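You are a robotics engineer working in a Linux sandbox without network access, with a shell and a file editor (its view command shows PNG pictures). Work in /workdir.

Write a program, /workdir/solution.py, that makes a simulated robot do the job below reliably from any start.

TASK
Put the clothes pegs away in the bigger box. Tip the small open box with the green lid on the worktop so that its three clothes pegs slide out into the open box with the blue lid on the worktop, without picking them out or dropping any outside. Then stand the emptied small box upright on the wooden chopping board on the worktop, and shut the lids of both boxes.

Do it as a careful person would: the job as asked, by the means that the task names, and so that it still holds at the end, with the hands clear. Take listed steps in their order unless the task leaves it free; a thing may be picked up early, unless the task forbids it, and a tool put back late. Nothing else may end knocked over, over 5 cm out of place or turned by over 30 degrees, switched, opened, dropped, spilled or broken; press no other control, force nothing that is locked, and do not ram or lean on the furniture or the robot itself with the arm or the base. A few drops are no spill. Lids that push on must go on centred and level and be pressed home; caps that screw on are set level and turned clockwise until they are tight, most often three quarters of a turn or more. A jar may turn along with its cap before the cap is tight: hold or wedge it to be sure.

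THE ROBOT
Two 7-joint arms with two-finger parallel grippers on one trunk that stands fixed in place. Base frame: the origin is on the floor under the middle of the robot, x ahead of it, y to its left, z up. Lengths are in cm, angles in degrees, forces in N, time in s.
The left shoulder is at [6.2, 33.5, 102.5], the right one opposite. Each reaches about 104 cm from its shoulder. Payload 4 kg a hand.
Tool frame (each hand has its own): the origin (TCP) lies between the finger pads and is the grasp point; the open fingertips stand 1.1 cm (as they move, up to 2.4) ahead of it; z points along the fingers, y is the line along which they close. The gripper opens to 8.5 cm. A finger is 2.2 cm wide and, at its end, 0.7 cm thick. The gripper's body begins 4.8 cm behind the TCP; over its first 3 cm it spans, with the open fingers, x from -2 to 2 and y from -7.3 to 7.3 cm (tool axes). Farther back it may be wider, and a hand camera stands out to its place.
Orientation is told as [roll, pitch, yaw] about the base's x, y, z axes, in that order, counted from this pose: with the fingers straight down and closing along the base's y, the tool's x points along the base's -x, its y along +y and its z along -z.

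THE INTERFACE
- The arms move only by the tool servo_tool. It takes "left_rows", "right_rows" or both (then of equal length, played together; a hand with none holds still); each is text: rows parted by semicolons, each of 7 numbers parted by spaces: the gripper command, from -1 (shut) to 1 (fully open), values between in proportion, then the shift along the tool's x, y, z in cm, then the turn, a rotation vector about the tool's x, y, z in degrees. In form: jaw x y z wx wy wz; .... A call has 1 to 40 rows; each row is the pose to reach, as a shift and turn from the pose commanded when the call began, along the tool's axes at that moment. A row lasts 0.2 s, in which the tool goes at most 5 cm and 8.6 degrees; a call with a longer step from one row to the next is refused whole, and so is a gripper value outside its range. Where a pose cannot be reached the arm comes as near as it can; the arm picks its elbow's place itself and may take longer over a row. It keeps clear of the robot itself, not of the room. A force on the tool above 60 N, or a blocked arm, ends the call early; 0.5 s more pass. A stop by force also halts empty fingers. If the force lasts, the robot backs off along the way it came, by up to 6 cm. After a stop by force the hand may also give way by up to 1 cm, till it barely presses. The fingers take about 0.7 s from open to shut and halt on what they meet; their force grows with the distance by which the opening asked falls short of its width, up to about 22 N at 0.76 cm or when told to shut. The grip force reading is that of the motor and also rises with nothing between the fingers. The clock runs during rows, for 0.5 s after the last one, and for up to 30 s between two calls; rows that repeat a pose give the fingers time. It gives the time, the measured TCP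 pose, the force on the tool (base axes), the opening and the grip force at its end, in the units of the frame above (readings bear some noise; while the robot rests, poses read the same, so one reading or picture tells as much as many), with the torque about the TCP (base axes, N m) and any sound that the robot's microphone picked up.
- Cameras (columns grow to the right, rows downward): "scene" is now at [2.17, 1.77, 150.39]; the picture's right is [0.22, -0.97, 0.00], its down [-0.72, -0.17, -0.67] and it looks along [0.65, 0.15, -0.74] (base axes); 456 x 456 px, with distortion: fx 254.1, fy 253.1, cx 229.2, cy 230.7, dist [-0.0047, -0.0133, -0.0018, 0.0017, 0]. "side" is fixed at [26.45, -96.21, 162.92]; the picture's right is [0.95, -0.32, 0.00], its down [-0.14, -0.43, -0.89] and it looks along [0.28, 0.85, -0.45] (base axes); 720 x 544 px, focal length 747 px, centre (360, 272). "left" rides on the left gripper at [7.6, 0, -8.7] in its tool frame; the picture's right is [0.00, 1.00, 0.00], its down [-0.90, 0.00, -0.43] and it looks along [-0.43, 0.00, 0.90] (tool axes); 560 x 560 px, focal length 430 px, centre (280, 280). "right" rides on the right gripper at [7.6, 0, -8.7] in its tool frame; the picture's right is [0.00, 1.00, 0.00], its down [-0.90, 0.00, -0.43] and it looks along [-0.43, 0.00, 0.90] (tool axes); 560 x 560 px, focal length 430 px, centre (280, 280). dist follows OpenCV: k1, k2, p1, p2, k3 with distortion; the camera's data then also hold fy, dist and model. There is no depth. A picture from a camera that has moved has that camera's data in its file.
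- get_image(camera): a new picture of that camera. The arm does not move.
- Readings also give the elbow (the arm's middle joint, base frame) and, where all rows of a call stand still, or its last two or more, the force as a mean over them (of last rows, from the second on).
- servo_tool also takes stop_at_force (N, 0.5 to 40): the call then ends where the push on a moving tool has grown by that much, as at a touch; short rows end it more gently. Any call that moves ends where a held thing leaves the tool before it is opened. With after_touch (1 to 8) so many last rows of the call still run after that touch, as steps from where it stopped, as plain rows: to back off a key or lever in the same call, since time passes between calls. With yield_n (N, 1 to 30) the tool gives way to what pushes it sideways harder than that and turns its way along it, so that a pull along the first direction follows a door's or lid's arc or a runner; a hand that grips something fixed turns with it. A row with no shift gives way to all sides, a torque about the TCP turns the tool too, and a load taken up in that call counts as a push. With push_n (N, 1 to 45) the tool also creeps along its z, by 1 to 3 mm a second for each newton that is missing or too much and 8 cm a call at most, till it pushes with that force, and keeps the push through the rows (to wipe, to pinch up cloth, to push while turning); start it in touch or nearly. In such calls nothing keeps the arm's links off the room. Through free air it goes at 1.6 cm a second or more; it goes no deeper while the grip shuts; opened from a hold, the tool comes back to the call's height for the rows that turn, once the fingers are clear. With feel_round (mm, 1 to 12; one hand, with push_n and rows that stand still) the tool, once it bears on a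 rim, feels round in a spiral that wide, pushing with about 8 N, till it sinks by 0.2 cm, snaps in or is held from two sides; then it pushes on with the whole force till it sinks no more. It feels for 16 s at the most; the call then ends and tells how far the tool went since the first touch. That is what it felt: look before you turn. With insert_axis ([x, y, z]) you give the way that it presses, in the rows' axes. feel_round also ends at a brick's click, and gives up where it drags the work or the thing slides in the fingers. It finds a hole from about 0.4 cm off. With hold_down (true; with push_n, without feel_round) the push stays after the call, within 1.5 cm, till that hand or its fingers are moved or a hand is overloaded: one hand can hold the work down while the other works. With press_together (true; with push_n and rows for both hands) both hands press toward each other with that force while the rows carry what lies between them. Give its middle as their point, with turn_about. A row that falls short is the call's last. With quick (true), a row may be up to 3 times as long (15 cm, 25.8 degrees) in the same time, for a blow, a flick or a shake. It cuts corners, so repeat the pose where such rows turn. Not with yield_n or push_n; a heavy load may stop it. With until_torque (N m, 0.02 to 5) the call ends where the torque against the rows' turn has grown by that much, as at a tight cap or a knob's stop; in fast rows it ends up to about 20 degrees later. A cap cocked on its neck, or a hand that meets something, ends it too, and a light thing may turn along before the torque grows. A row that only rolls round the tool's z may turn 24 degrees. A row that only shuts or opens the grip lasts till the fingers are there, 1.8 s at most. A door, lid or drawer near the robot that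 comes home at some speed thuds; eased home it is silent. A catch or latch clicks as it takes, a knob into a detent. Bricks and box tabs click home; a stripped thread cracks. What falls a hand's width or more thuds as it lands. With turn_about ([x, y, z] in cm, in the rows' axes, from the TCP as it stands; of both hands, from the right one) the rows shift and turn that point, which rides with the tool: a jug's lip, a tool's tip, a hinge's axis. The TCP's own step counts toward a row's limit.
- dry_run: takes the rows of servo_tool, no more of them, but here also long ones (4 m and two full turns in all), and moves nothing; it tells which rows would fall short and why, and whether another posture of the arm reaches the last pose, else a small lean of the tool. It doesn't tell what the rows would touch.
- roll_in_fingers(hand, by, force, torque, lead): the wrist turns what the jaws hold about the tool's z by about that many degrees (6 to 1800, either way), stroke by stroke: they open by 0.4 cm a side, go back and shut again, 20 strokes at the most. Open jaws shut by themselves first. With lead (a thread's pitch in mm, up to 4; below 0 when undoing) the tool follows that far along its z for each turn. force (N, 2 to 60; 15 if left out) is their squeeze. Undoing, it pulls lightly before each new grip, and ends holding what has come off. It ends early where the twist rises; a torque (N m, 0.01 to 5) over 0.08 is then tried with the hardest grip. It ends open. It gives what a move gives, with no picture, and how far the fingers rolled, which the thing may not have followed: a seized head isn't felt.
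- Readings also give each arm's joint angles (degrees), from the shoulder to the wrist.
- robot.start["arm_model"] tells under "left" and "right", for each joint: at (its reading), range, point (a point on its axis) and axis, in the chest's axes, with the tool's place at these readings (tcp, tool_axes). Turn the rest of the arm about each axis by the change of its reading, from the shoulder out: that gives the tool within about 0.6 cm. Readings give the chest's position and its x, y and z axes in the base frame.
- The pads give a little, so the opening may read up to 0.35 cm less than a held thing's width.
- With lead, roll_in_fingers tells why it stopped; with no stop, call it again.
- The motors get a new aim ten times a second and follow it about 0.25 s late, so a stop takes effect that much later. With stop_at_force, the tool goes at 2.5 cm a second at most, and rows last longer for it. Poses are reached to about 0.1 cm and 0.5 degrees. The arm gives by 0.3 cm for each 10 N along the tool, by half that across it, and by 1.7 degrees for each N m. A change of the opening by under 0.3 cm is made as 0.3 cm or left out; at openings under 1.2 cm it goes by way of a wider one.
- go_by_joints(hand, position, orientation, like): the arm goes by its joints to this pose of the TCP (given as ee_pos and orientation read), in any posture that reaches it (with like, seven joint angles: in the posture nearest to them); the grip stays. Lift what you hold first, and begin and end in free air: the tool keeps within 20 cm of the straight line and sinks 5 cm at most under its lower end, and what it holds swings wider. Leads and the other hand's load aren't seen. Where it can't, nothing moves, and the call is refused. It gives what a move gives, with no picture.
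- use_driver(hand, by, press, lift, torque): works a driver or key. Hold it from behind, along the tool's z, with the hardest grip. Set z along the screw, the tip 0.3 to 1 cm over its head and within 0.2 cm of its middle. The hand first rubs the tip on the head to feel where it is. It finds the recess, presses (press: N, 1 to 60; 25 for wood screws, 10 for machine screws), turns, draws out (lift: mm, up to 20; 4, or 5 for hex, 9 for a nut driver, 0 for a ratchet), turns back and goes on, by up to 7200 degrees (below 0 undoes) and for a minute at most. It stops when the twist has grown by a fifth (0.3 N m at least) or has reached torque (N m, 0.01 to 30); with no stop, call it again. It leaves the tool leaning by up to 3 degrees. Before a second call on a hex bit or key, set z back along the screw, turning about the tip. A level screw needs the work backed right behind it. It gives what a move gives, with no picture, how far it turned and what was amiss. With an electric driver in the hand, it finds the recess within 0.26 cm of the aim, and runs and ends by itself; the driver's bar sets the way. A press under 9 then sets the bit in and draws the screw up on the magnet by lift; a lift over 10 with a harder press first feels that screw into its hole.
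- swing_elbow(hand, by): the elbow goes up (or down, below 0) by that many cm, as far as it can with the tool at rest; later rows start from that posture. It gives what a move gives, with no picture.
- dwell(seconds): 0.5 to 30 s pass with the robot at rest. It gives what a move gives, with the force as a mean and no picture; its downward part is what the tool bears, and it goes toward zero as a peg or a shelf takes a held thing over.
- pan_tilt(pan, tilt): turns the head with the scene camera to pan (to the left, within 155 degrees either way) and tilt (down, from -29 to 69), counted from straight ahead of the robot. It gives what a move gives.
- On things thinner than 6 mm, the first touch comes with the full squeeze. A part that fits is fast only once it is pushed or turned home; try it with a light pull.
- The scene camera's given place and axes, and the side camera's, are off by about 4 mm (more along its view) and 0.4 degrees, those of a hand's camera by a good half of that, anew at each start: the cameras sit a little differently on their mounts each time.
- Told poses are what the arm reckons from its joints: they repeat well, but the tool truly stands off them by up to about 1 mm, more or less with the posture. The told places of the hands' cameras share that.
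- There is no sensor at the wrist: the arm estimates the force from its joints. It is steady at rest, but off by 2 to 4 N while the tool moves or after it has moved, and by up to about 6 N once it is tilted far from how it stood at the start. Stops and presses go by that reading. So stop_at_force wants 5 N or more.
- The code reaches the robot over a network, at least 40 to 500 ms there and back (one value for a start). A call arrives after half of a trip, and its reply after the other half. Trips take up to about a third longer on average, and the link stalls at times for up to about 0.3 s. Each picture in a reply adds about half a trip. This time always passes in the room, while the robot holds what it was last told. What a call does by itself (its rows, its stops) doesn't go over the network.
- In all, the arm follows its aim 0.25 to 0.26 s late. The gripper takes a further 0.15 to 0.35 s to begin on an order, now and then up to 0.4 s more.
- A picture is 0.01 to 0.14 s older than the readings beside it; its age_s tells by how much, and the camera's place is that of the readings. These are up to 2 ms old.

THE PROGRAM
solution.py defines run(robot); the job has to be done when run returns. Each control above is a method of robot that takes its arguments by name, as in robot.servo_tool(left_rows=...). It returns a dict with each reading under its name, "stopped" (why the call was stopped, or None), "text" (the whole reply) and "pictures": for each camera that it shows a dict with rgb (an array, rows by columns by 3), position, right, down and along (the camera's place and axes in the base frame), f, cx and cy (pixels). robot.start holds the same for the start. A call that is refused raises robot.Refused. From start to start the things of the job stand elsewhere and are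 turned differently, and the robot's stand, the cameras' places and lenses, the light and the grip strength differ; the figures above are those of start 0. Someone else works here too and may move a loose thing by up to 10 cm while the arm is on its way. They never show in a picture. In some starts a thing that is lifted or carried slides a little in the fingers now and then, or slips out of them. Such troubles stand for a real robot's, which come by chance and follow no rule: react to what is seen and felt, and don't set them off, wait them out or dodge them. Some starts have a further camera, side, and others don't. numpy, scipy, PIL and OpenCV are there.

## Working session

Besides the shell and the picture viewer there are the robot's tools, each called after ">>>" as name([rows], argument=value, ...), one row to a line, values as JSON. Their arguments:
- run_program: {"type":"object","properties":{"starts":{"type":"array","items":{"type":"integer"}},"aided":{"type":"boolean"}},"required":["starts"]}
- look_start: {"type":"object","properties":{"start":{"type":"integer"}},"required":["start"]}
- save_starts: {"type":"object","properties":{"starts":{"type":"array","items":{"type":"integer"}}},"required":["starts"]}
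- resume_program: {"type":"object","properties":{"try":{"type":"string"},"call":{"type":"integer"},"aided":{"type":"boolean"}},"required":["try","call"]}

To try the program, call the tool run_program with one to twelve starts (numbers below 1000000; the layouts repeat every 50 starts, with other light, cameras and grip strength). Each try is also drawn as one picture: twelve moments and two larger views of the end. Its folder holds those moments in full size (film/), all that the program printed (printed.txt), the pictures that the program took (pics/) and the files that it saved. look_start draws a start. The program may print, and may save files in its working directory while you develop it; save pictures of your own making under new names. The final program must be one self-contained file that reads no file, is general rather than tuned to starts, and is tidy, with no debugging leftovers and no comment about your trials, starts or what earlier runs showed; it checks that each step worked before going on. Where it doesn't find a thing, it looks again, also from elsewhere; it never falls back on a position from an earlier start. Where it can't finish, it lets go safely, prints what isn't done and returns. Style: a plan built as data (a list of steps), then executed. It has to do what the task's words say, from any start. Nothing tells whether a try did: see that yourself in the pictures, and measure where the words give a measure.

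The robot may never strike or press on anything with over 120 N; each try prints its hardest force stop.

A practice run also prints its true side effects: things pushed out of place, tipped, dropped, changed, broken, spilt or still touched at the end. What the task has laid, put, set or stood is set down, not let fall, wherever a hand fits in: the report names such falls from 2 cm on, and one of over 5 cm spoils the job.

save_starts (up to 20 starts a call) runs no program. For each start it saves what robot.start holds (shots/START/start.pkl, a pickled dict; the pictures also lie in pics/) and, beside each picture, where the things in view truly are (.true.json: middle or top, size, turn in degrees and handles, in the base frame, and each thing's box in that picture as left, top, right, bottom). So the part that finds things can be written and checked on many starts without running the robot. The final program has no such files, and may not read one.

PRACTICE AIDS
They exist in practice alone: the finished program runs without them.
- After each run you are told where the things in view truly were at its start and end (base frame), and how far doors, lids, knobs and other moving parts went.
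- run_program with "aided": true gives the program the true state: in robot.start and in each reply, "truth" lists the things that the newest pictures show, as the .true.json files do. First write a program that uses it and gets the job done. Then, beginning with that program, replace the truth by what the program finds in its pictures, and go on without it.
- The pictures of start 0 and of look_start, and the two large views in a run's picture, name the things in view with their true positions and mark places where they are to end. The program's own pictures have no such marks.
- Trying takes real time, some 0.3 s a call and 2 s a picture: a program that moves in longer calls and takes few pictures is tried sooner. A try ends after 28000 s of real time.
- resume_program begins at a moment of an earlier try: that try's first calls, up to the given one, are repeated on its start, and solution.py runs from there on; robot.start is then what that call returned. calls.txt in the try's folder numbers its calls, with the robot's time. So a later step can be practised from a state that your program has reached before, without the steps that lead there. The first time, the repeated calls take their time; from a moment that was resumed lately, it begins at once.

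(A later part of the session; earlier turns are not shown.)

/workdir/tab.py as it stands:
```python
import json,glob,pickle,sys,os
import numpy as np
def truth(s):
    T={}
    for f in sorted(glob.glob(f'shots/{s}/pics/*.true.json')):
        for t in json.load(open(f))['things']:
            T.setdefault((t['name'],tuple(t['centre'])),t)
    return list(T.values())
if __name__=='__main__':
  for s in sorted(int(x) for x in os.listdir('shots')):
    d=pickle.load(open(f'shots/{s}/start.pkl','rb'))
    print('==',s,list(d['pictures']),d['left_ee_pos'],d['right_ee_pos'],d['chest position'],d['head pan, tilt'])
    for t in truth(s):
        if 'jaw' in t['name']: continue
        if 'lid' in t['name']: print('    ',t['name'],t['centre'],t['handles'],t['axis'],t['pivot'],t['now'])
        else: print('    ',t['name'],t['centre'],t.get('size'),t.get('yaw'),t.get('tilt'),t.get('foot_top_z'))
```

```bash
cd /workdir; cat src/c_robot.py src/d_plan.py
```

```text
# ---------------------------------------------------------------- shapes and the room

POINT_AHEAD = np.array([[0, 0, 1, 0], [0, -1, 0, 0], [1, 0, 0, 0], [0, 0, 0, 1]], float)
POINT_DOWN = np.diag([-1.0, 1.0, -1.0, 1.0])


def pointing(position, yaw, pitch, roll=0.0):
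    """A tool pose that points along yaw and down by pitch, with the camera on top."""
    return shift(*position) @ turn('z', yaw) @ turn('y', pitch) @ turn('x', roll) @ POINT_AHEAD


def rod(a, b, radius, spacing=1.3):
    """A row of spheres (x, y, z, radius) from a to b."""
    count = math.ceil(np.linalg.norm(np.subtract(a, b)) / spacing) + 1
    return np.c_[np.linspace(a, b, count), np.full(count, radius)]


def moved_shape(pose, shape):
    return np.c_[place(pose, shape[:, :3]), shape[:, 3]]


def hand_shape(jaw):
    """The hand as spheres in its tool frame."""
    parts = [rod((0, 0, -10.5), (0, 0, -31), 4.1, 2.6), rod((0, -1.5, -7), (0, 1.5, -7), 2.4, 3),
             rod((6.2, -3, -15.4), (6.2, 3, -15.4), 2.1, 2), rod((8.1, 0, -9.7), (4, 0, -11.6), 2.0, 2)]
    parts += [rod((-4.0, y, -9), (-4.0, y, -11), 1.3, 2) for y in (-1, 1)]
    share = (jaw + 1) / 2
    joints = (share * np.array([(4.75, 0.6), (4.9, -2.4), (6.5, -3.4), (6.4, -8.2)])
              + (1 - share) * np.array([(0.35, 1.9), (0.7, -1.4), (2.3, -2.2), (5.6, -6.2)]))
    for x, side, (link, radius) in itertools.product((-0.65, 0.65), (-1, 1), enumerate((0.5, 0.8, 0.9))):
        (y0, z0), (y1, z1) = joints[link:link + 2]
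        parts.append(rod((x, side * y0, z0), (x, side * y1, z1), radius, 1.6))
    return np.vstack(parts)


SLIM_HAND = hand_shape(OPEN)[::3]


def box_shape(box):
    """A box with its lid as spheres in its own frame."""
    x, y = box.length / 2 - 0.4, box.width / 2 - 0.4
    loops = [[(-x, -y, z), (x, -y, z), (x, y, z), (-x, y, z)] for z in (0.5, box.height - 0.4)]
    loops.append(place(box.hinge(), np.c_[box.lid_outline(), np.zeros(8)]))
    return np.vstack([rod(loop[i - 1], loop[i], 0.35, 2.0)[1:] for loop in loops for i in range(len(loop))])


# Blocks to keep out of, as corners; x counts from the worktop's front edge.
FURNITURE = np.array([
    [(-2, -200, 0), (200, 200, WORKTOP)],       # worktop
    [(20.5, -200, 136), (200, 200, 300)],       # wall cupboards with their handles
    [(17, -78, 117), (28, -50, 140)],           # hanging towel
    [(66, -200, 0), (200, 200, 300)],           # wall
], float)
BACK_ROW = np.array([
    [(41, -51, 0), (60, -26, 105)],             # mug
    [(49, -14, 0), (60, 6, 101)],               # fruit
    [(43, 7, 0), (70, 40, 119)],                # kettle
    [(58, -80, 0), (70, 40, 135)],              # bottle, tap and socket
], float)
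# The robot's own stand, mast and head, and the bounds of the room that it has, in the base frame.
STAND = np.array([
    [(-30, -60, 0), (20, 60, 92)],
    [(-6, -4, 0), (4, 4, 143)],
    [(-7, -8, 143), (7, 8, 162)],
    [(-200, -200, 0), (-25, 200, 300)],
    [(-200, -200, 0), (200, -88, 300)],
    [(-200, 88, 0), (200, 200, 300)],
], float)


def blocks_distance(points, blocks):
    return np.min([block_distance(points - (low + high) / 2, (high - low) / 2) for low, high in blocks], 0)


@dataclass
class Room:
    """What the arms have to keep clear of. Distances have the safety margins taken off."""
    edge: float
    board: np.ndarray = None
    small: Box = None
    lunch: Box = None

    def back_distance(self, points):
        return blocks_distance(points - [self.edge, 0, 0], BACK_ROW)

    def distance(self, points):
        distance = np.minimum(blocks_distance(points - [self.edge, 0, 0], FURNITURE), blocks_distance(points, STAND))
        if self.board is not None:
            half = BOARD_SIZE * [0.5, 0.5, 1] + [1, 1, 0]
            distance = np.minimum(distance, block_distance(place(inverse(self.board), points), half))
        for box in (self.small, self.lunch):
            if box is not None:
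                distance = np.minimum(distance, box.distance(points) - 0.6)
        return distance

    def clearance(self, shape, poses):
        """The least gap between a shape at these poses and the room."""
        points = np.stack([place(pose, shape[:, :3]) for pose in poses])
        return (self.distance(points) - shape[:, 3]).min()

    def crowding(self, shape, poses):
        """How deep a shape at these poses gets into the back of the worktop, where other things stand."""
        points = np.stack([place(pose, shape[:, :3]) for pose in poses])
        return max(0.0, (shape[:, 3] - self.back_distance(points)).max())

    def on_board(self, box, margin):
        corners = place(inverse(self.board) @ box.pose, grid([-0.5, 0.5], [-0.5, 0.5], [0]) * [box.length, box.width, 0])
        return bool((np.abs(corners[:, :2]) < BOARD_SIZE[:2] / 2 - margin).all())


# ---------------------------------------------------------------- the arms

class Arm:
    """One arm: its kinematics, its readings and the calls that move it."""

    def __init__(self, robot, readings, name):
        self.robot, self.readings, self.name = robot, readings, name
        self.outward = 1 if name == 'left' else -1
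        self.jaw = float(np.clip(self.width / 4.25 - 1, SHUT, OPEN))
        model = readings['arm_model'][name]
        chest = shift(*readings['chest position'])
        chest[:3, :3] = np.transpose(readings['chest axes'])
        self.rest = np.array(model['at'], float)
        self.low, self.high = np.array(model['range'], float).T
        self.points = place(chest, model['point'])
        self.axes = np.array(model['axis']) @ chest[:3, :3].T
        self.axes /= np.linalg.norm(self.axes, axis=1)[:, None]
        self.skews = np.cross(np.eye(3), self.axes[:, None])
        self.tool = shift(*model['tcp'])
        self.tool[:3, :3] = Rotation.from_matrix(np.transpose(model['tool_axes'])).as_matrix()
        self.tool = chest @ self.tool

    @property
    def pose(self):
        pose = shift(*self.readings[self.name + '_ee_pos'])
        pose[:3, :3] = Rotation.from_euler('xyz', self.readings[self.name + '_orientation'], degrees=True).as_matrix()
        return pose @ POINT_DOWN

    @property
    def joints(self):
        return np.array(self.readings[self.name + '_joint angles'], float)

    @property
    def width(self):
        return self.readings[self.name + '_width']

    def chain(self, joints):
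        """The tool's pose, and a point on and the direction of each joint's axis."""
        angle = np.radians(joints - self.rest)[:, None, None]
        links = np.tile(np.eye(4), (7, 1, 1))
        links[:, :3, :3] += np.sin(angle) * self.skews + (1 - np.cos(angle)) * (self.skews @ self.skews)
        links[:, :3, 3] = self.points - np.einsum('nij,nj->ni', links[:, :3, :3], self.points)
        for i in range(1, 7):
            links[i] = links[i - 1] @ links[i]
        points = np.einsum('nij,nj->ni', links[:, :3, :3], self.points) + links[:, :3, 3]
        return links[-1] @ self.tool, points, np.einsum('nij,nj->ni', links[:, :3, :3], self.axes)

    def shape(self, joints, hand=None):
        """The upper arm and forearm, and the hand if its shape is given, as spheres in the room."""
        tool, points, _ = self.chain(joints)
        shares = np.linspace(0.2, 1, 5)[:, None]
        links = np.vstack([points[a] + shares * (points[b] - points[a]) for a, b in ((1, 3), (3, 5))])
        links = np.c_[links, np.repeat([6.0, 5.2], 5)]
        return links if hand is None else np.vstack([links, moved_shape(tool, hand)])

    def solve(self, pose, joints, fixed=None, rounds=12):
        """Joint angles near the given ones that put the tool at the pose, limits aside; or None."""
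        for _ in range(rounds):
            tool, points, axes = self.chain(joints)
            error = np.r_[pose[:3, 3] - tool[:3, 3], 30 * np.radians(rotation_vector(pose[:3, :3] @ tool[:3, :3].T))]
            if error @ error < 0.01:
                return joints
            lever = tool[:3, 3] - points
            rates = np.hstack([axes[:, [1, 2, 0]] * lever[:, [2, 0, 1]] - axes[:, [2, 0, 1]] * lever[:, [1, 2, 0]], 30 * axes])
            if fixed is not None:
                rates[fixed] = 0.0
            change = np.degrees(rates @ np.linalg.solve(rates.T @ rates + 2 * np.eye(6), error))
            joints = joints + change * min(1.0, 25 / np.abs(change).max())
        return None

    def slack(self, joints):
        return np.minimum(joints - self.low, self.high - joints).min()

    def postures(self, pose):
        """Elbow-up postures for a pose, with the elbow more or less far out and the wrist either way."""
        for swing in (0, -25, -50, -75, 25):
            joints = self.solve(pose, np.array([10.0, 35, swing, 95, -90, -60, 0]), fixed=2, rounds=40)
            if joints is not None:
                flipped = self.solve(pose, joints * [1, 1, 1, 1, 1, -1, 1] + [0, 0, 0, 0, 180, 0, 180])
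                yield from (wrap(q) for q in (joints, flipped) if q is not None and self.slack(wrap(q)) > 6)

    def track(self, poses, joints):
        """The postures in which the arm would follow the poses, or None if it could not."""
        path, least = [], min(5.0, self.slack(joints) - 1)
        for pose in between(poses, 4.0, 10.0):
            solved = self.solve(pose, joints)
            if solved is None or self.slack(solved) < least or np.abs(solved - joints).max() > 50:
                return None
            joints = solved
            path.append(joints)

    def servo(self, steps, **options):
        rows = ';'.join(' '.join(f'{value:.3f}' for value in (self.jaw, *step[:3, 3], *rotation_vector(step)))
                        for step in steps)
        reply = self.robot.servo_tool(**{self.name + '_rows': rows}, **options)
        self.readings.update(reply)
        return reply

    def follow(self, poses, step=3.0, swing=7.0, force=None):
        """Move through the poses. With force, stop at a touch and tell whether there was one."""
        rows = between([self.pose, *poses], step, swing)[1:]
        options = {} if force is None else {'stop_at_force': force}
        for first in range(0, len(rows), 40):
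            origin, part = inverse(self.pose), rows[first:first + 40]
            stopped = self.servo([origin @ row for row in part], **options)['stopped']
            if stopped and force is not None:
                return True
            distance, angle = gap(self.pose, part[-1])
            if stopped or distance > 1.2 or angle > 4.0:
                raise Setback(f'the {self.name} arm stopped short ({stopped or "out of reach"})')
        return False

    def grip(self, jaw):
        self.jaw = jaw
        self.servo([np.eye(4)] * 3)

    def swing(self, postures):
        """Go through the postures by the joints, in hops short enough to keep to the checked way."""
        for goal in postures:
            start = self.joints
            count = math.ceil(np.max(np.abs(goal - start) / [35, 35, 45, 45, 70, 45, 120]))
            for hop in range(1, count + 1):
                joints = start + (goal - start) * hop / count
                pose = self.chain(joints)[0]
                angles = Rotation.from_matrix((pose @ POINT_DOWN)[:3, :3]).as_euler('xyz', degrees=True)
                self.readings.update(self.robot.go_by_joints(
                    hand=self.name, position=pose[:3, 3].tolist(), orientation=angles.tolist(), like=joints.tolist()))
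                if self.readings['stopped']:
                    raise Setback(f'the {self.name} arm was stopped ({self.readings["stopped"]})')


# ---------------------------------------------------------------- ways of doing each thing

LIP = np.array([0.0, -SMALL_BOX.width / 2, SMALL_BOX.height])
POUR_ROLLS = (0, 30, 55, 75, 90, 100, 110, 120, 130)
LID_HANDOVER = 35.0
AJAR = -0.3


@dataclass
class Way:
    """One way for a hand to do a thing: the tool poses that it would go through."""
    cost: float
    poses: list
    hands: tuple = HANDS
    detail: object = None


def facing(side):
    """Turns the small box so that its lid is on the hand's left (side 1) or right (side -1)."""
    return turn('z', 90 - 90 * side)


def end_grip(side):
    """The tool's pose in the small box's frame when the fingers span the box from one end."""
    return facing(side) @ pointing((-2.9, 0, 2.25), 0, 23)


def end_approach(box, side):
    """Tool poses that lead to the end grip: a high one, one to look from, and the grip itself."""
    start, tool = box.pose @ facing(side), end_grip(1)
    return [start @ shift(x, 0, z) @ tool for x, z in ((-8, 8), (-6.5, 1.2), (0, 0))]


def loaded_shape(box, grip, jaw=OPEN):
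    """The hand with the box in it, in the tool frame; grip is the tool's pose in the box's frame."""
    return np.vstack([hand_shape(jaw), moved_shape(inverse(grip), box_shape(box))])


def carry_route(room, shape, start, goal, spin=None, pivot=np.eye(4)):
    """The lowest clear way up, across and down for a held thing, which only turns about the vertical."""
    start, goal = start @ pivot, goal @ pivot
    spin = heading(goal @ inverse(start)) if spin is None else spin
    offset = goal[:3, 3] - start[:3, 3]
    for lift in (3, 5, 7, 9, 12, 15, 18, 21, 24):
        across = []
        for share in np.linspace(0, 1, 2 + int(abs(spin) / 40)):
            pose = turn('z', share * spin) @ start
            pose[:3, 3] = start[:3, 3] + share * offset
            pose[2, 3] = max(pose[2, 3], min(start[2, 3], goal[2, 3]) + lift)
            across.append(pose)
        route = [pose @ inverse(pivot) for pose in (start, *across, goal)]
        if (room.clearance(shape, between(route[1:-1], 2.5, 10)) > 1.2
                and room.clearance(shape, between(route[:2], 1.5)[1:] + between(route[-2:], 1.5)[:-1]) > -0.1):
            return route[1:]
    return None


def tipped(side, yaw, slope, roll):
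    """The small box's pose with its lip at the origin, rolled over the lip, its far end sloping down."""
    return (turn('z', yaw) @ turn('y', slope * min(1.0, roll / 55)) @ turn('x', side * roll)
            @ facing(side) @ shift(*-LIP))


def lowest_lip(lunch, shape, poses, places):
    """How low the lip can sink over each place, for each of these poses of the shape about the lip."""
    points = np.stack([place(pose, shape[:, :3]) for pose in poses])[None] + places[:, None, None]
    height = np.full(points.shape[:2], 30.0)
    for _ in range(9):
        raised = points + height[..., None, None] * [0, 0, 1]
        room = np.minimum(lunch.distance(raised), raised[..., 2] - WORKTOP) - shape[:, 3]
        height -= np.minimum(1.15 * (room.min(-1) - 1.0), 12.0)
    return height


def pours(room, small, side, grip, rolls=POUR_ROLLS):
    """Ways to tip the small box over the lunch box: low, and with the pegs landing far from its walls."""
    lunch = room.lunch
    shape = loaded_shape(small, grip)
    places = place(lunch.pose, grid(np.arange(-4, 4.1, 1.0), np.arange(-3, 3.1, 1.0), [0]))
    ways = []
    for yaw, slope in itertools.product(range(-90, 91, 10), (10, 20, 30)):
        landing = place(turn('z', yaw), grid([-3.0, 5.0], [0, -3.0 * side], [0]))
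        margin = -lunch.side_distance(place(inverse(lunch.pose), places[:, None] + landing)).max(1) - 0.3
        good = np.argsort(-margin)[:16]
        good = good[margin[good] > 1.2]
        if not len(good):
            continue
        tools = [tipped(side, yaw, slope, roll) @ grip for roll in rolls]
        height = lowest_lip(lunch, shape[::2], [tools[5], tools[-1]], places[good]).max(1)
        best = good[np.argmin(np.maximum(height, 7) - 1.5 * np.minimum(margin[good], 3.5))]
        heights = np.maximum(lowest_lip(lunch, shape, tools, places[best][None])[0], 6.5)
        heights = np.maximum.accumulate(heights[::-1])[::-1]
        poses = [shift(*places[best]) @ shift(z=z) @ tool for z, tool in zip(heights, tools)]
        if replace(room, small=None).clearance(shape, between(poses, 2.0, 10)) > 0:
            ways.append(Way(heights[5] - 1.5 * min(margin[best], 3.5) + 0.06 * slope + 0.01 * abs(yaw)
                            + 0.7 * room.crowding(shape, poses), poses, detail=(side, yaw)))
    return sorted(ways, key=lambda way: way.cost)


def rim_grips(box):
    """The tool's poses in a box's frame when the fingers pinch its front wall from above."""
    return [pointing((0, 0.14 - box.width / 2, box.height + 0.5), yaw, 90) for yaw in (0, 180)]


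def rim_moves(room, goal):
    """Ways to move the small box by its rim to another pose."""
    small, rest = room.small, replace(room, small=None)
    spin = wrap(heading(goal) - heading(small.pose))
    for grip, turned in itertools.product(rim_grips(small), {spin, spin - math.copysign(360, spin)}):
        if abs(turned) > 230:
            continue
        start, end = small.pose @ grip, goal @ grip
        route = carry_route(rest, loaded_shape(small, grip, AJAR), start, end, turned, inverse(grip))
        if route and rest.clearance(hand_shape(AJAR), [start, shift(z=7) @ start, end, shift(z=7) @ end]) > 0:
            yield Way(0.01 * abs(turned), [shift(z=7) @ start, start, *route, shift(z=7) @ end], detail=(grip, turned))


def free_stands(room, side, yaw):
    """Poses on the worktop, the nearest first, where the small box has room for the end grip."""
    rest, shape = replace(room, small=None), loaded_shape(room.small, end_grip(side))
    spots = grid(room.edge + np.arange(11, 30, 3), np.arange(-24, 25, 3), [WORKTOP])
    for spot in spots[np.argsort(np.linalg.norm(spots - room.small.position, axis=1))]:
        box = replace(room.small, pose=shift(*spot) @ turn('z', yaw) @ facing(side))
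        if replace(rest, board=None).distance(box.position + [0, 0, 9]) < 6:
            continue
        poses = [shift(0, y, 0.5) @ pose for pose in end_approach(box, side) for y in (-1.5, 1.5)]
        if rest.clearance(shape, poses) > 0.3 and not rest.crowding(shape, poses):
            yield box.pose


def board_stands(room, small, side):
    """Poses for the small box on the board with what they cost, the middle of the board first."""
    stands = []
    for x, y, yaw in grid([0, -3, -6, 3], [0, -3, -6, -9, 3], range(-45, 76, 15)):
        pose = shift(*room.board[:2, 3], BOARD_TOP) @ shift(x, y) @ turn('z', yaw) @ facing(side)
        if room.on_board(replace(small, pose=pose), 2.0):
            stands.append((0.6 * math.hypot(x, y) + 0.02 * abs(yaw - 15), pose))
    return sorted(stands, key=lambda stand: stand[0])


def lid_pinch(box, end, slant):
    """Tool poses that pinch a lid's corner from one end of the box and turn the lid most of the way."""
    corner = shift(end * (box.length / 2 - 1.5), box.width - 1.3, 0)
    tool = corner @ turn('y', 90 - 90 * -end) @ turn('z', -slant) @ turn('x', -90) @ POINT_AHEAD
    arc = [box.pose @ box.hinge(angle) @ tool for angle in np.linspace(box.lid, LID_HANDOVER, 12)]
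    return [arc[0] @ shift(z=-9), *arc, arc[-1] @ shift(z=-6)]


def lid_pinches(room):
    rest, shape = replace(room, small=None), hand_shape(AJAR)
    for end, slant in itertools.product((-1, 1), (25, 40, 60)):
        poses = lid_pinch(room.small, end, slant)
        if rest.clearance(shape, poses) > 0.5:
            yield Way(0.02 * slant + room.crowding(shape, poses), poses, detail=(end, slant))


def lid_push(box, attitude):
    """Tool poses in which the shut fingertips lead a lid down, and the lid's angle at each.

    The side of the fingers takes the lid by its edge until the lid has come round under their tips.
    """
    hinge = box.pose @ box.hinge(0) @ shift(z=-0.12)
    turned = inverse(hinge) @ attitude
    turned[:3, 3] = 0
    wrist = math.degrees(math.atan2(-turned[2, 2], -turned[1, 2]))
    angles = [box.lid + 12, *np.linspace(box.lid + 4, 0, 2 + int(box.lid / 7))]
    poses = []
    for angle, spare in zip(angles, [0.7] + [0] * len(angles)):
        _, back, out = turn('x', min(angle, wrist))[:3, :3].T
        edge = place(turn('x', angle), (0, box.width + 0.9, 0.3))
        depth = 1.0 + 1.4 * ramp(wrist - angle, 0, 30)
        tip = edge - depth * back + (spare + np.abs(out @ turned[:3, :3]) @ [1.1, 0.7, 0.5]) * out
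        poses.append(hinge @ shift(*tip) @ turned @ shift(z=-1.9))
    return poses, np.minimum(angles, box.lid), wrist


def lid_pushes(room, box):
    shape = hand_shape(SHUT)
    knuckles = shape[shape[:, 2] < -0.9]
    rest = replace(room, **{'small' if box.colour == SMALL_BOX.colour else 'lunch': None})
    for yaw, pitch, roll in grid(range(-75, 76, 15), (32, 40, 50, 62, 76), (0, -35, 35, -70, 70)):
        attitude = pointing((0, 0, 0), yaw, pitch, roll)
        poses, angles, wrist = lid_push(box, attitude)
        if wrist < min(box.lid + 12, 36):
            continue
        entry = shift(z=max(2.0, 0.3 * box.width - 0.03 * wrist)) @ poses[0] @ shift(z=-5)
        path = [entry, *poses, shift(z=4) @ poses[-1] @ shift(z=-3)]
        if rest.clearance(shape, path[::3]) < 0.5:
            continue
        spare = min((replace(box, lid=angle).distance(place(pose, knuckles[:, :3])) - knuckles[:, 3]).min()
                    for pose, angle in list(zip(poses, angles))[1::2])
        if spare > 0.0:
            yield Way(0.12 * max(0, min(box.lid, 88) - wrist) + 0.04 * max(0, wrist - 115) + 0.01 * abs(roll)
                      + 0.03 * max(0, 60 - pitch) + 3 * max(0, 0.7 - spare) + room.crowding(shape, path[::3]),
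                      path, detail=attitude)
```

```bash
cd /workdir; cat src/e_job.py; cat mock.py
```

```text
# ---------------------------------------------------------------- the job

def park_pose(arm):
    """Out of the way, with the hand's camera looking over the worktop."""
    return pointing((42, 38 * arm.outward, 133), -38 * arm.outward, 28)


class Job:
    """What is known about the room and the job, and the steps that carry the job on."""

    def __init__(self, robot):
        self.robot = robot
        self.readings = dict(robot.start)
        self.arms = {name: Arm(robot, self.readings, name) for name in HANDS}
        self.first_views = {name: View(picture) for name, picture in robot.start['pictures'].items()}
        self.offsets = {name: finger_offsets(self.first_views[name], self.arms[name].pose) for name in HANDS}
        self.parks = {name: list(arm.postures(park_pose(arm))) for name, arm in self.arms.items()}
        self.room = None
        self.surveyed = self.emptied = self.stood = self.cleared = False
        self.shut = set()
        self.holder = None      # the arm that has the small box in its end grip
        self.side = 1           # the side of that hand on which the lid is
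        self.grip = None        # that tool's pose in the small box's frame
        self.pourings = self.resettings = 0

    # ------------------------------------------------------------ looking

    def view(self, camera):
        picture = self.robot.get_image(camera=camera)['pictures'][camera]
        tint = self.first_views[camera].tint
        if camera not in HANDS:
            return View(picture, tint)
        if self.arms[camera].width > 8.4:
            self.offsets[camera] += finger_offsets(View(picture, tint), self.arms[camera].pose)
        return View(picture, tint, float(np.median(self.offsets[camera])) if self.offsets[camera] else None)

    def look(self):
        return [self.view(camera) for camera in self.first_views]

    def search(self, what, finder, views=None, about=None):
        """What the finder makes of the views; failing that, of views from other places."""
        found = finder(views or self.look())
        free = [arm for arm in self.arms.values() if arm is not self.holder]
        target = np.array([self.room.edge + 25, 0, WORKTOP]) if about is None else about
        for yaw, aside in ((None, 0), (-20, 0), (40, 0), (-50, -15), (10, 25)):
            if found is not None:
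                break
            self.park(*free)
            if yaw is not None:
                poses = [pointing(target + [0, aside, 0], yaw + change, 35) @ turn('y', 15) @ shift(z=-distance)
                         for change in (0, -25, 25) for distance in (30, 42)]
                hands = tuple(arm.name for arm in free)
                ways = [Way(i, [pose], hands) for i, pose in enumerate(poses)
                        if self.room.clearance(hand_shape(OPEN), [pose]) > 2]
                try:
                    self.go_to_start(ways, 'look from elsewhere')
                except Setback:
                    continue
            found = finder(self.look())
        if found is None:
            raise Setback(f'the {what} is not to be seen')
        return found

    def locate(self, which, views=None, angles=None):
        """Find a box anew, first near where it was last seen. Tells whether it is still there."""
        known = getattr(self.room, which)
        kind = known or {'small': SMALL_BOX, 'lunch': LUNCH_BOX}[which]
        levels = (BOARD_TOP, WORKTOP) if which == 'small' and self.emptied else (WORKTOP,)

        def finder(seen):
            for near, level in itertools.product([kind.pose, None] if known else [None], levels):
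                box = find_box(seen, kind, level, angles or (kind.lid,), near, self.room.edge)
                if box is not None and (level == WORKTOP or self.room.on_board(box, -3.0)):
                    return box
            return None

        box = self.search(kind.name, finder, views, known and known.position)
        setattr(self.room, which, box)
        distance, angle = gap(known.pose, box.pose) if known else (0, 0)
        return distance < 1.5 and angle < 8 and abs(box.lid - kind.lid) < 15

    def locate_board(self, views=None):
        self.room.board = self.search('chopping board', find_board, views)

    def confirm(self, which, views=None):
        if not self.locate(which, views):
            raise Setback(f'the {getattr(self.room, which).name} is no longer where it was')

    # ------------------------------------------------------------ moving

    def arm_gaps(self, arm, postures, hand=None, others=None):
        """For each posture, the least gap between the arm and the room or the other arm."""
        other = next(a for a in self.arms.values() if a is not arm)
        theirs = other.shape(other.joints if others is None else others, SLIM_HAND)
        spheres = np.stack([arm.shape(joints, hand) for joints in postures])
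        points, radii = spheres[..., :3], spheres[..., 3]
        apart = (np.linalg.norm(points[..., None, :] - theirs[:, :3], axis=-1) - theirs[:, 3]).min(-1) - 3.0
        back = np.maximum(self.room.back_distance(points), radii + 1.6)
        gaps = (np.min([self.room.distance(points), apart, back], 0) - radii).min(1)
        if hand is not None:
            folded = np.linalg.norm(points[:, 10:, None] - points[:, None, :4], axis=-1).min(2) - radii[:, 10:] - 8.0
            gaps = np.minimum(gaps, folded.min(1))
        return gaps

    def strain(self, arm, poses, joints):
        """How hard it is for the arm to follow the poses from this posture; None if it cannot."""
        path = arm.track(poses, joints)
        other = next(a for a in self.arms.values() if a is not arm)
        if path is None or self.arm_gaps(arm, [*path[::3], path[-1]], others=self.parks[other.name][0]).min() < 0.5:
            return None
        return 0.15 * max(0, 25 - arm.slack(path)) + 0.04 * max(0, 25 - np.abs(path[:, 5]).min())

    def free_way(self, arm, goal):
        """Postures through which the empty hand swings clear of everything to the goal, or None."""
        hand, start = hand_shape(arm.jaw)[::2], arm.joints
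        stops = [start, goal, *self.parks[arm.name]]
        for end, (back, up) in itertools.product((start, goal), ((0, 10), (10, 2), (10, 12), (22, 12))):
            tool = arm.chain(end)[0]
            track = arm.track([tool, shift(-back, 0, up) @ tool], end)
            stops += [] if track is None else [track[-1]]
        low, high = np.minimum(start, goal) - 20, np.maximum(start, goal) + 20
        low[:4], high[:4] = (-60, -20, -40, 70), (90, 30, 20, 125)
        stops += list(np.random.default_rng(0).uniform(np.maximum(low, arm.low + 8), np.minimum(high, arm.high - 8), (150, 7)))
        gaps = self.arm_gaps(arm, stops, hand)
        margins = np.minimum(3.0, gaps - 0.3)
        margins[2:][gaps[2:] < 1.5] = np.inf
        stops = np.array(stops)
        lengths = np.linalg.norm((stops[:, None] - stops) * [1, 1, 0.6, 1, 0.5, 0.7, 0.25], axis=-1) + 10
        queue, reached = [(0.0, 0.0, [0])], set()
        for _ in range(1500):
            if not queue:
                break
            _, length, way = heapq.heappop(queue)
            last = way[-1]
            if last in reached:
                continue
            if last:
                line = np.linspace(*stops[way[-2:]], 3 + int(lengths[way[-2], last] / 6))
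                needed = np.minimum(3.0, np.linspace(*margins[way[-2:]], len(line)))
                if (self.arm_gaps(arm, line, hand) < needed).any():
                    continue
            if last == 1:
                return list(stops[way[1:]])
            reached.add(last)
            for stop in np.flatnonzero(np.isfinite(margins)):
                so_far = length + lengths[last, stop]
                heapq.heappush(queue, (so_far + 1.5 * lengths[stop, 1] * (stop != 1), so_far, [*way, stop]))
        return None

    def park(self, *arms):
        for arm in arms:
            if gap(arm.pose, park_pose(arm))[0] < 3:
                continue
            postures = sorted(self.parks[arm.name], key=lambda joints: np.abs(joints - arm.joints).sum())
            way = next(filter(None, (self.free_way(arm, joints) for joints in postures[:2])), None)
            if way is None:
                raise Setback(f'the {arm.name} arm has no clear way back')
            arm.swing(way)

    def rank(self, ways, limit=150):
        """The ways that an arm can follow, as (cost, way, arm, first posture), the cheapest first."""
        ranked = []
        for way in itertools.islice(ways, limit):
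            if len(ranked) > 3 and way.cost > ranked[0][0]:
                break
            for arm in (self.arms[name] for name in way.hands):
                for joints in arm.postures(way.poses[0]):
                    strain = self.strain(arm, way.poses, joints)
                    if strain is not None:
                        ranked.append((way.cost + strain + 0.004 * np.abs(joints - arm.joints).max(), way, arm, joints))
            ranked.sort(key=lambda entry: entry[0])
        return ranked

    def go_to_start(self, ways, purpose, jaw=OPEN, ranked=None):
        """Choose the best of the ways and bring its hand to its first pose."""
        for _, way, arm, joints in (ranked or self.rank(sorted(ways, key=lambda w: w.cost)))[:12]:
            self.park(*(a for a in self.arms.values() if a is not arm and a is not self.holder))
            route = self.free_way(arm, joints)
            if route is not None:
                arm.swing(route)
                if arm.jaw != jaw:
                    arm.grip(jaw)
                return arm, way
        raise Setback(f'no arm can {purpose}')

    def set_down(self, arm, pose):
        """Lower what the hand holds until it bears on what is below."""
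        arm.follow([shift(z=0.8) @ pose], step=1.5)
        arm.follow([shift(z=-0.25) @ pose], step=0.15, force=8)

    # ------------------------------------------------------------ the small box in the hand

    def feel_grip(self, view=None):
        """Make sure that the small box is in the hand, and see how it sits there."""
        arm = self.holder
        if not 7.3 < arm.width < 8.3:
            self.holder = None
            arm.grip(OPEN)
            raise Setback('the small box is not in the hand')
        view, tool, small = view or self.view(arm.name), arm.pose, self.room.small
        fits = []
        for pitch in (0, -12, 12, -24, 24):
            def moved(v, pitch=pitch):
                slid = shift(v[0], v[1], v[2]) @ turn('y', pitch + v[3]) @ turn('x', v[4])
                return replace(small, pose=tool @ slid @ inverse(self.grip), lid=small.lid + v[5])
            fits.append(fit_lid([view], moved(np.zeros(6)), moved, [1.0, 0.1, 1.0, 10.0, 1.0, 1.5]))
            if fits[0][1] >= 45:
                break
        box, support = max(fits, key=lambda fit: fit[1])
        if support >= 20:
            self.grip = inverse(box.pose) @ tool
        return replace(small, pose=tool @ inverse(self.grip))

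    def carry(self, ways, purpose):
        """Carry the small box to the first pose of the best way that its arm can go on with."""
        arm, rest = self.holder, replace(self.room, small=None)
        shape, best = loaded_shape(self.room.small, self.grip), None
        for way in ways:
            if best and way.cost > best[0]:
                break
            if arm.track([arm.pose, way.poses[0]], arm.joints) is None:
                continue
            route = carry_route(rest, shape, arm.pose, way.poses[0], pivot=inverse(self.grip))
            strain = route and self.strain(arm, [arm.pose, *route, *way.poses], arm.joints)
            if strain is not None and (best is None or way.cost + strain < best[0]):
                best = way.cost + strain, way, route
        if best is None:
            raise Setback(f'the {arm.name} arm cannot {purpose}')
        arm.follow(best[2], step=2.5, swing=5.0)
        return best[1]

    def release(self):
        """Open the hand and draw it away from the small box."""
        arm, self.holder = self.holder, None
        box = replace(self.room.small, pose=arm.pose @ inverse(self.grip))
        self.room.small = replace(box, pose=shift(*box.position) @ turn('z', heading(box.pose)))
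        arm.grip(OPEN)
        away = self.room.small.pose @ facing(self.side)
        arm.follow([away @ shift(x, 0, z) @ inverse(away) @ arm.pose for x, z in ((-6.5, 1.2), (-8, 8))], step=1.5)

    def move_by_rim(self, goals):
        """Pinch the small box's front wall and stand the box at the first goal that can be reached."""
        ways = [replace(way, cost=way.cost + rank, detail=(*way.detail, goal))
                for rank, goal in enumerate(goals) for way in rim_moves(self.room, goal)]
        arm, way = self.go_to_start(ways, 'move the small box by its rim', AJAR)
        self.confirm('small')
        grip, _, goal = way.detail
        start, route = self.room.small.pose @ grip, way.poses[2:-1]
        arm.follow([shift(z=3) @ start])
        try:
            if arm.follow([start], step=0.6, force=10):
                raise Setback('the fingers met something above the rim')
            arm.grip(SHUT)
            if not 0.08 < arm.width < 0.8:
                raise Setback('the fingers missed the rim')
            arm.follow(route[:-1], step=2.0, swing=6.0)
            self.set_down(arm, route[-1])
            self.room.small = replace(self.room.small, pose=goal)
        finally:
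            arm.grip(AJAR)
            arm.follow([shift(z=7) @ arm.pose])

    # ------------------------------------------------------------ the steps

    def survey(self):
        edge = find_edge(list(self.first_views.values()))
        self.room = Room(edge or 32.0)
        self.park(*self.arms.values())
        views = self.look()
        if edge is None:
            self.room.edge = self.search("worktop's edge", find_edge, views)
        self.locate_board(views)
        self.locate('lunch', views)
        self.locate('small', views)
        self.surveyed = True

    def courses(self):
        """Ways to grip and pour, from where the small box stands or from where it could be stood."""
        room, rest, ways = self.room, replace(self.room, small=None), []
        for side in (1, -1):
            grip, options = end_grip(side), pours(room, room.small, side, end_grip(side))
            shape = loaded_shape(room.small, grip)
            stands = [(0.0, room.small.pose)]
            for yaw in (0, -35, 35):
                stands += [(4.0 + 3 * self.resettings + 0.01 * abs(yaw), pose)
                           for pose in itertools.islice(free_stands(room, side, yaw), 1)]
            for extra, stand in stands:
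                approach = end_approach(replace(room.small, pose=stand), side)
                if abs(heading(stand @ facing(side))) < 100 and rest.clearance(hand_shape(OPEN), approach) > 0.05:
                    ways += [(pour.cost + extra, approach, shape, pour, (side, stand if extra else None))
                             for pour in options]
        for cost, approach, shape, pour, detail in sorted(ways, key=lambda way: way[0]):
            route = carry_route(rest, shape, approach[-1], pour.poses[0], pivot=inverse(end_grip(detail[0])))
            if route:
                yield Way(cost, [*approach, *route, *pour.poses], detail=detail)

    def take(self):
        """Take the small box by one end, first standing it anew if the pour needs that."""
        ranked = self.rank(self.courses())
        if not ranked:
            self.surveyed = False
            raise Setback('no arm can tip the small box over the lunch box')
        if ranked[0][1].detail[1] is not None:
            self.move_by_rim([ranked[0][1].detail[1]])
            self.resettings += 1
            self.locate('small')
            return
        arm, way = self.go_to_start(None, 'grip the small box', ranked=[r for r in ranked if r[1].detail[1] is None])
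        side = way.detail[0]
        self.confirm('small')
        arm.follow(end_approach(self.room.small, side)[:2], step=2.0)
        try:
            self.confirm('small', [self.view(arm.name), self.view('scene')])
            arm.follow(end_approach(self.room.small, side)[1:2])
            if arm.follow(end_approach(self.room.small, side)[2:], step=0.5, force=12):
                raise Setback('the hand met something on its way round the small box')
            arm.grip(SHUT)
            self.holder, self.side, self.grip = arm, side, end_grip(side)
            self.feel_grip()
            distance, angle = gap(self.grip, end_grip(side))
            if distance > 1.2 or angle > 10:
                raise Setback('the small box sits badly in the hand')
        except Setback:
            self.holder = None
            arm.grip(OPEN)
            arm.follow(way.poses[1::-1], step=1.5)
            self.locate('small')
            raise
        arm.follow([shift(z=2.5) @ arm.pose], step=0.8)

    def pour(self):
        arm = self.holder
        self.feel_grip()
        rolls = (*POUR_ROLLS[:-1], POUR_ROLLS[-1] + 8 * min(self.pourings, 2))
        way = self.carry(pours(self.room, self.room.small, self.side, self.grip, rolls), 'reach over the lunch box')
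        lunch, grip, views = self.room.lunch, self.grip, self.look()
        self.feel_grip(views[list(self.first_views).index(arm.name)])
        self.confirm('lunch', views)
        distance, angle = gap(grip, self.grip)
        if distance > 0.6 or angle > 4:
            raise Setback('the small box has slid in the fingers')
        poses = [self.room.lunch.pose @ inverse(lunch.pose) @ pose for pose in way.poses]
        self.pourings += 1
        try:
            arm.follow(poses[:4], step=1.0, swing=5.0)
            arm.follow(poses[4:] + [poses[-1]] * 4, step=0.6, swing=2.2)
        finally:
            if 7.3 < arm.width:
                nearest = int(np.argmin([gap(arm.pose, pose)[1] for pose in poses]))
                arm.follow(poses[nearest::-1], step=1.5)
        view = self.view(arm.name)
        if peg_share([view], self.feel_grip(view)) > 0.03:
            raise Setback('a peg is still in the small box')
        self.emptied = True

    def stand(self):
        small = self.room.small
        if self.holder is None:
            self.locate('small')
            self.locate_board()
            if not self.room.on_board(self.room.small, 1.0):
                self.move_by_rim([pose for side in (1, -1) for _, pose in board_stands(self.room, small, side)[:4]])
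        else:
            self.feel_grip()
            level = end_grip(self.side)
            level[:3, 3] = self.grip[:3, 3]
            stands = board_stands(self.room, small, self.side)
            way = self.carry([Way(cost, [shift(z=3) @ pose @ level], detail=pose) for cost, pose in stands],
                             'reach over the board')
            self.locate_board()
            if not self.room.on_board(replace(small, pose=way.detail), 2.0):
                raise Setback('the board is no longer where it was')
            self.feel_grip()
            self.set_down(self.holder, way.detail @ level)
            self.release()
        self.locate('small')
        if self.room.small.position[2] < BOARD_TOP - 0.5 or not self.room.on_board(self.room.small, 0.5):
            raise Setback('the small box does not stand on the board')
        self.stood = True

    def turn_small_lid(self):
        """The light box would slide away from a push, so its lid is held and turned."""
        arm, way = self.go_to_start(list(lid_pinches(self.room)), 'reach the green lid', AJAR)
        self.confirm('small')
        poses = lid_pinch(self.room.small, *way.detail)
        try:
            arm.follow([poses[0], poses[1] @ shift(z=-4)])
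            if arm.follow([poses[1]], step=0.6, force=10):
                raise Setback('the fingers met the green lid')
            arm.grip(SHUT)
            arm.follow(poses[1:-1], step=1.0, swing=5.0)
            self.room.small = replace(self.room.small, lid=LID_HANDOVER)
        finally:
            arm.grip(AJAR - 0.25)
            arm.follow([arm.pose @ shift(z=-6)], step=1.5)
        self.locate('small', angles=LID_ANGLES)

    def push_lid(self, which):
        box = getattr(self.room, which)
        arm, way = self.go_to_start(list(lid_pushes(self.room, box)), f'reach the {box.colour} lid', SHUT)
        self.confirm(which)
        box = getattr(self.room, which)
        poses = lid_push(box, way.detail)[0]
        try:
            arm.follow(poses[:1], step=1.5)
            arm.follow(poses[1:-1], step=1.2)
            touched = arm.follow([shift(z=-0.9) @ poses[-1]], step=0.15, force=9)
            pressed = touched and arm.pose[2, 3] < poses[-1][2, 3] + 0.3
            setattr(self.room, which, replace(box, lid=0.0))
        finally:
            arm.follow([shift(z=4) @ arm.pose @ shift(z=-3)])
        self.park(arm)
        self.locate(which, angles=LID_ANGLES)
        if not pressed or abs(getattr(self.room, which).lid) > 8:
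            raise Setback(f'the {box.colour} lid has not shut')
        self.shut.add(which)

    def shut_small(self):
        if self.room.small.lid > LID_HANDOVER + 20:
            self.turn_small_lid()
        if self.room.small.lid > LID_HANDOVER + 20:
            raise Setback('the green lid has not turned')
        self.push_lid('small')

    def shut_lunch(self):
        self.locate('lunch', angles=LID_ANGLES)
        self.push_lid('lunch')

    def clear(self):
        """Take the hands away, and see that everything is as it should be."""
        self.park(*self.arms.values())
        views = self.look()
        self.locate_board(views)
        for which in ('small', 'lunch'):
            self.locate(which, views, LID_ANGLES)
            if abs(getattr(self.room, which).lid) > 8:
                self.shut.discard(which)
        self.stood = self.room.on_board(self.room.small, 0.0)
        self.cleared = self.stood and len(self.shut) == 2

    def give_up(self):
        """Stand the small box down if it is in a hand, and take the hands away."""
        if self.holder is not None:
            stands = itertools.islice(free_stands(self.room, self.side, 0), 10)
            way = self.carry([Way(i, [shift(z=3) @ pose @ self.grip]) for i, pose in enumerate(stands)], 'put the box down')
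            self.set_down(self.holder, shift(z=-3) @ way.poses[0])
            self.release()
        self.park(*self.arms.values())


# ---------------------------------------------------------------- the plan

@dataclass(frozen=True)
class Step:
    text: str
    action: object
    done: object
    tries: int


PLAN = [
    Step('find the boxes and the board', Job.survey, lambda job: job.surveyed, 3),
    Step('take the small box', Job.take, lambda job: job.emptied or job.holder is not None, 9),
    Step('tip the pegs into the lunch box', Job.pour, lambda job: job.emptied, 8),
    Step('stand the small box on the board', Job.stand, lambda job: job.stood, 6),
    Step('shut the small box', Job.shut_small, lambda job: 'small' in job.shut, 6),
    Step('shut the lunch box', Job.shut_lunch, lambda job: 'lunch' in job.shut, 6),
    Step('take the hands away and check', Job.clear, lambda job: job.cleared, 3),
]


def run(robot):
    """Always do the first step of the plan that is not done, until all are or one has no tries left."""
    job = Job(robot)
    tries = {step: step.tries for step in PLAN}
    while undone := [step for step in PLAN if not step.done(job)]:
        step = undone[0]
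        if not tries[step]:
            try:
                job.give_up()
            except (Setback, robot.Refused) as trouble:
                print(f'while letting go: {trouble}')
            print('Not done: ' + '; '.join(step.text for step in undone) + '.')
            return
        tries[step] -= 1
        try:
            step.action(job)
        except (Setback, robot.Refused) as trouble:
            print(f'{step.text}: {trouble}')
    print('The pegs are in the lunch box, the small box stands on the board and both lids are shut.')
import sys,pickle,time,prog
from prog import *
from tab import truth
np.set_printoptions(precision=1,suppress=True,linewidth=190)
class Ref(Exception):pass
class Mock:
    Refused=Ref
    def __init__(s,d):
        s.start=dict(d);s.st=dict(d);s.k={h:Arm(None,s.st,h) for h in HANDS};s.n=0;s.hops=0
    def put(s,h,q,pose):
        s.st[h+'_joint angles']=list(q);s.st[h+'_ee_pos']=list(pose[:3,3]);s.st[h+'_orientation']=list(Rotation.from_matrix((pose@POINT_DOWN)[:3,:3]).as_euler('xyz',degrees=True));s.st['stopped']=None;s.n+=1
        return dict(s.st)
    def go_by_joints(s,hand,position,orientation,like):
        s.hops+=1;return s.put(hand,like,s.k[hand].chain(np.array(like))[0])
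    def servo_tool(s,left_rows=None,right_rows=None,stop_at_force=None):
        h='left' if left_rows else 'right';a=s.k[h];p0=a.pose;q=a.joints;p=p0
        rows=[list(map(float,r.split())) for r in (left_rows or right_rows).split(';')]
        for r in rows:
            pp=p0@from_vectors(r[1:4],r[4:]);qq=a.solve(pp,q)
            if qq is None or a.slack(qq)<0: print('   mock: short',h,q);break
            q,p=qq,pp
        j=rows[-1][0];w=(j+1)*4.25
        if j==-1:
            if s.st[h+'_width']>8.4 and min(gap(s.job.room.small.pose@end_grip(sd),p)[0] for sd in (1,-1))<1: w=8.0
            elif 7<s.st[h+'_width']<8.4: w=8.0
            else: w=0.3
        s.st[h+'_width']=w
        o=s.put(h,q,p)
        if stop_at_force==9: o['stopped']='touch'
        return o
def play(d,S,L,B,E,verbose=True):
    log=[]
    class J(Job):
        def __init__(s,r): super().__init__(r);r.job=s
        def view(s,c): return None
        def locate(s,w,views=None,angles=None):
            if getattr(s.room,w) is None: setattr(s.room,w,{'small':replace(SMALL_BOX,pose=S),'lunch':replace(LUNCH_BOX,pose=L)}[w])
            return True
        def locate_board(s,v=None): s.room.board=B
        def feel_grip(s,v=None): return None
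        def go_to_start(s,ways,purpose,jaw=OPEN,ranked=None):
            t=time.time();h=s.robot.hops;arm,way=super().go_to_start(ways,purpose,jaw,ranked)
            z=way.poses[0][:3,2];log.append(f"{purpose.split()[0 if 'lid' not in purpose else -2]}:{arm.name[0]} c{way.cost:.1f} y{math.degrees(math.atan2(z[1],z[0])):.0f} p{-math.degrees(math.asin(max(-1,z[2]))):.0f} h{s.robot.hops-h}");return arm,way
        def carry(s,ways,purpose):
            way=super().carry(ways,purpose)
            if 'lunch' in purpose:
                lip=place(way.poses[5]@inverse(s.grip),LIP);sl=math.degrees(math.asin(abs((way.poses[5]@inverse(s.grip))[2,0])))
                log.append(f"POUR {way.detail} c{way.cost:.1f} z{lip[2]-92:.1f} s{sl:.0f}")
            elif 'board' in purpose: log.append(f"put {way.cost:.1f}")
            return way
    old=prog.Job;prog.Job=J;prog.peg_share=lambda *a:0;prog.find_edge=lambda v:E
    out=[];prog.print=lambda *a:out.append(a[0])
    r=Mock(d);t=time.time()
    try: run(r)
    finally: prog.Job=old
    ok=out[-1].startswith('The pegs')
    return ok,f"{time.time()-t:.0f}s n{r.n} "+' | '.join(log)+('' if ok and len(out)==1 else '\n     '+'\n     '.join(dict.fromkeys(out)))
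def layout(s):
    T={t['name']:t for t in truth(s)};P=lambda n:spot_pose([*T[n]['centre'][:2],92,T[n]['yaw']])
    return pickle.load(open(f'shots/{s}/start.pkl','rb')),P('snack box'),P('lunch box'),P('bamboo chopping board'),T['snack box']['centre'][0]-13.8
if __name__=='__main__':
    for s in map(int,sys.argv[1:]):
        ok,msg=play(*layout(s));print(s,msg,flush=True)
```

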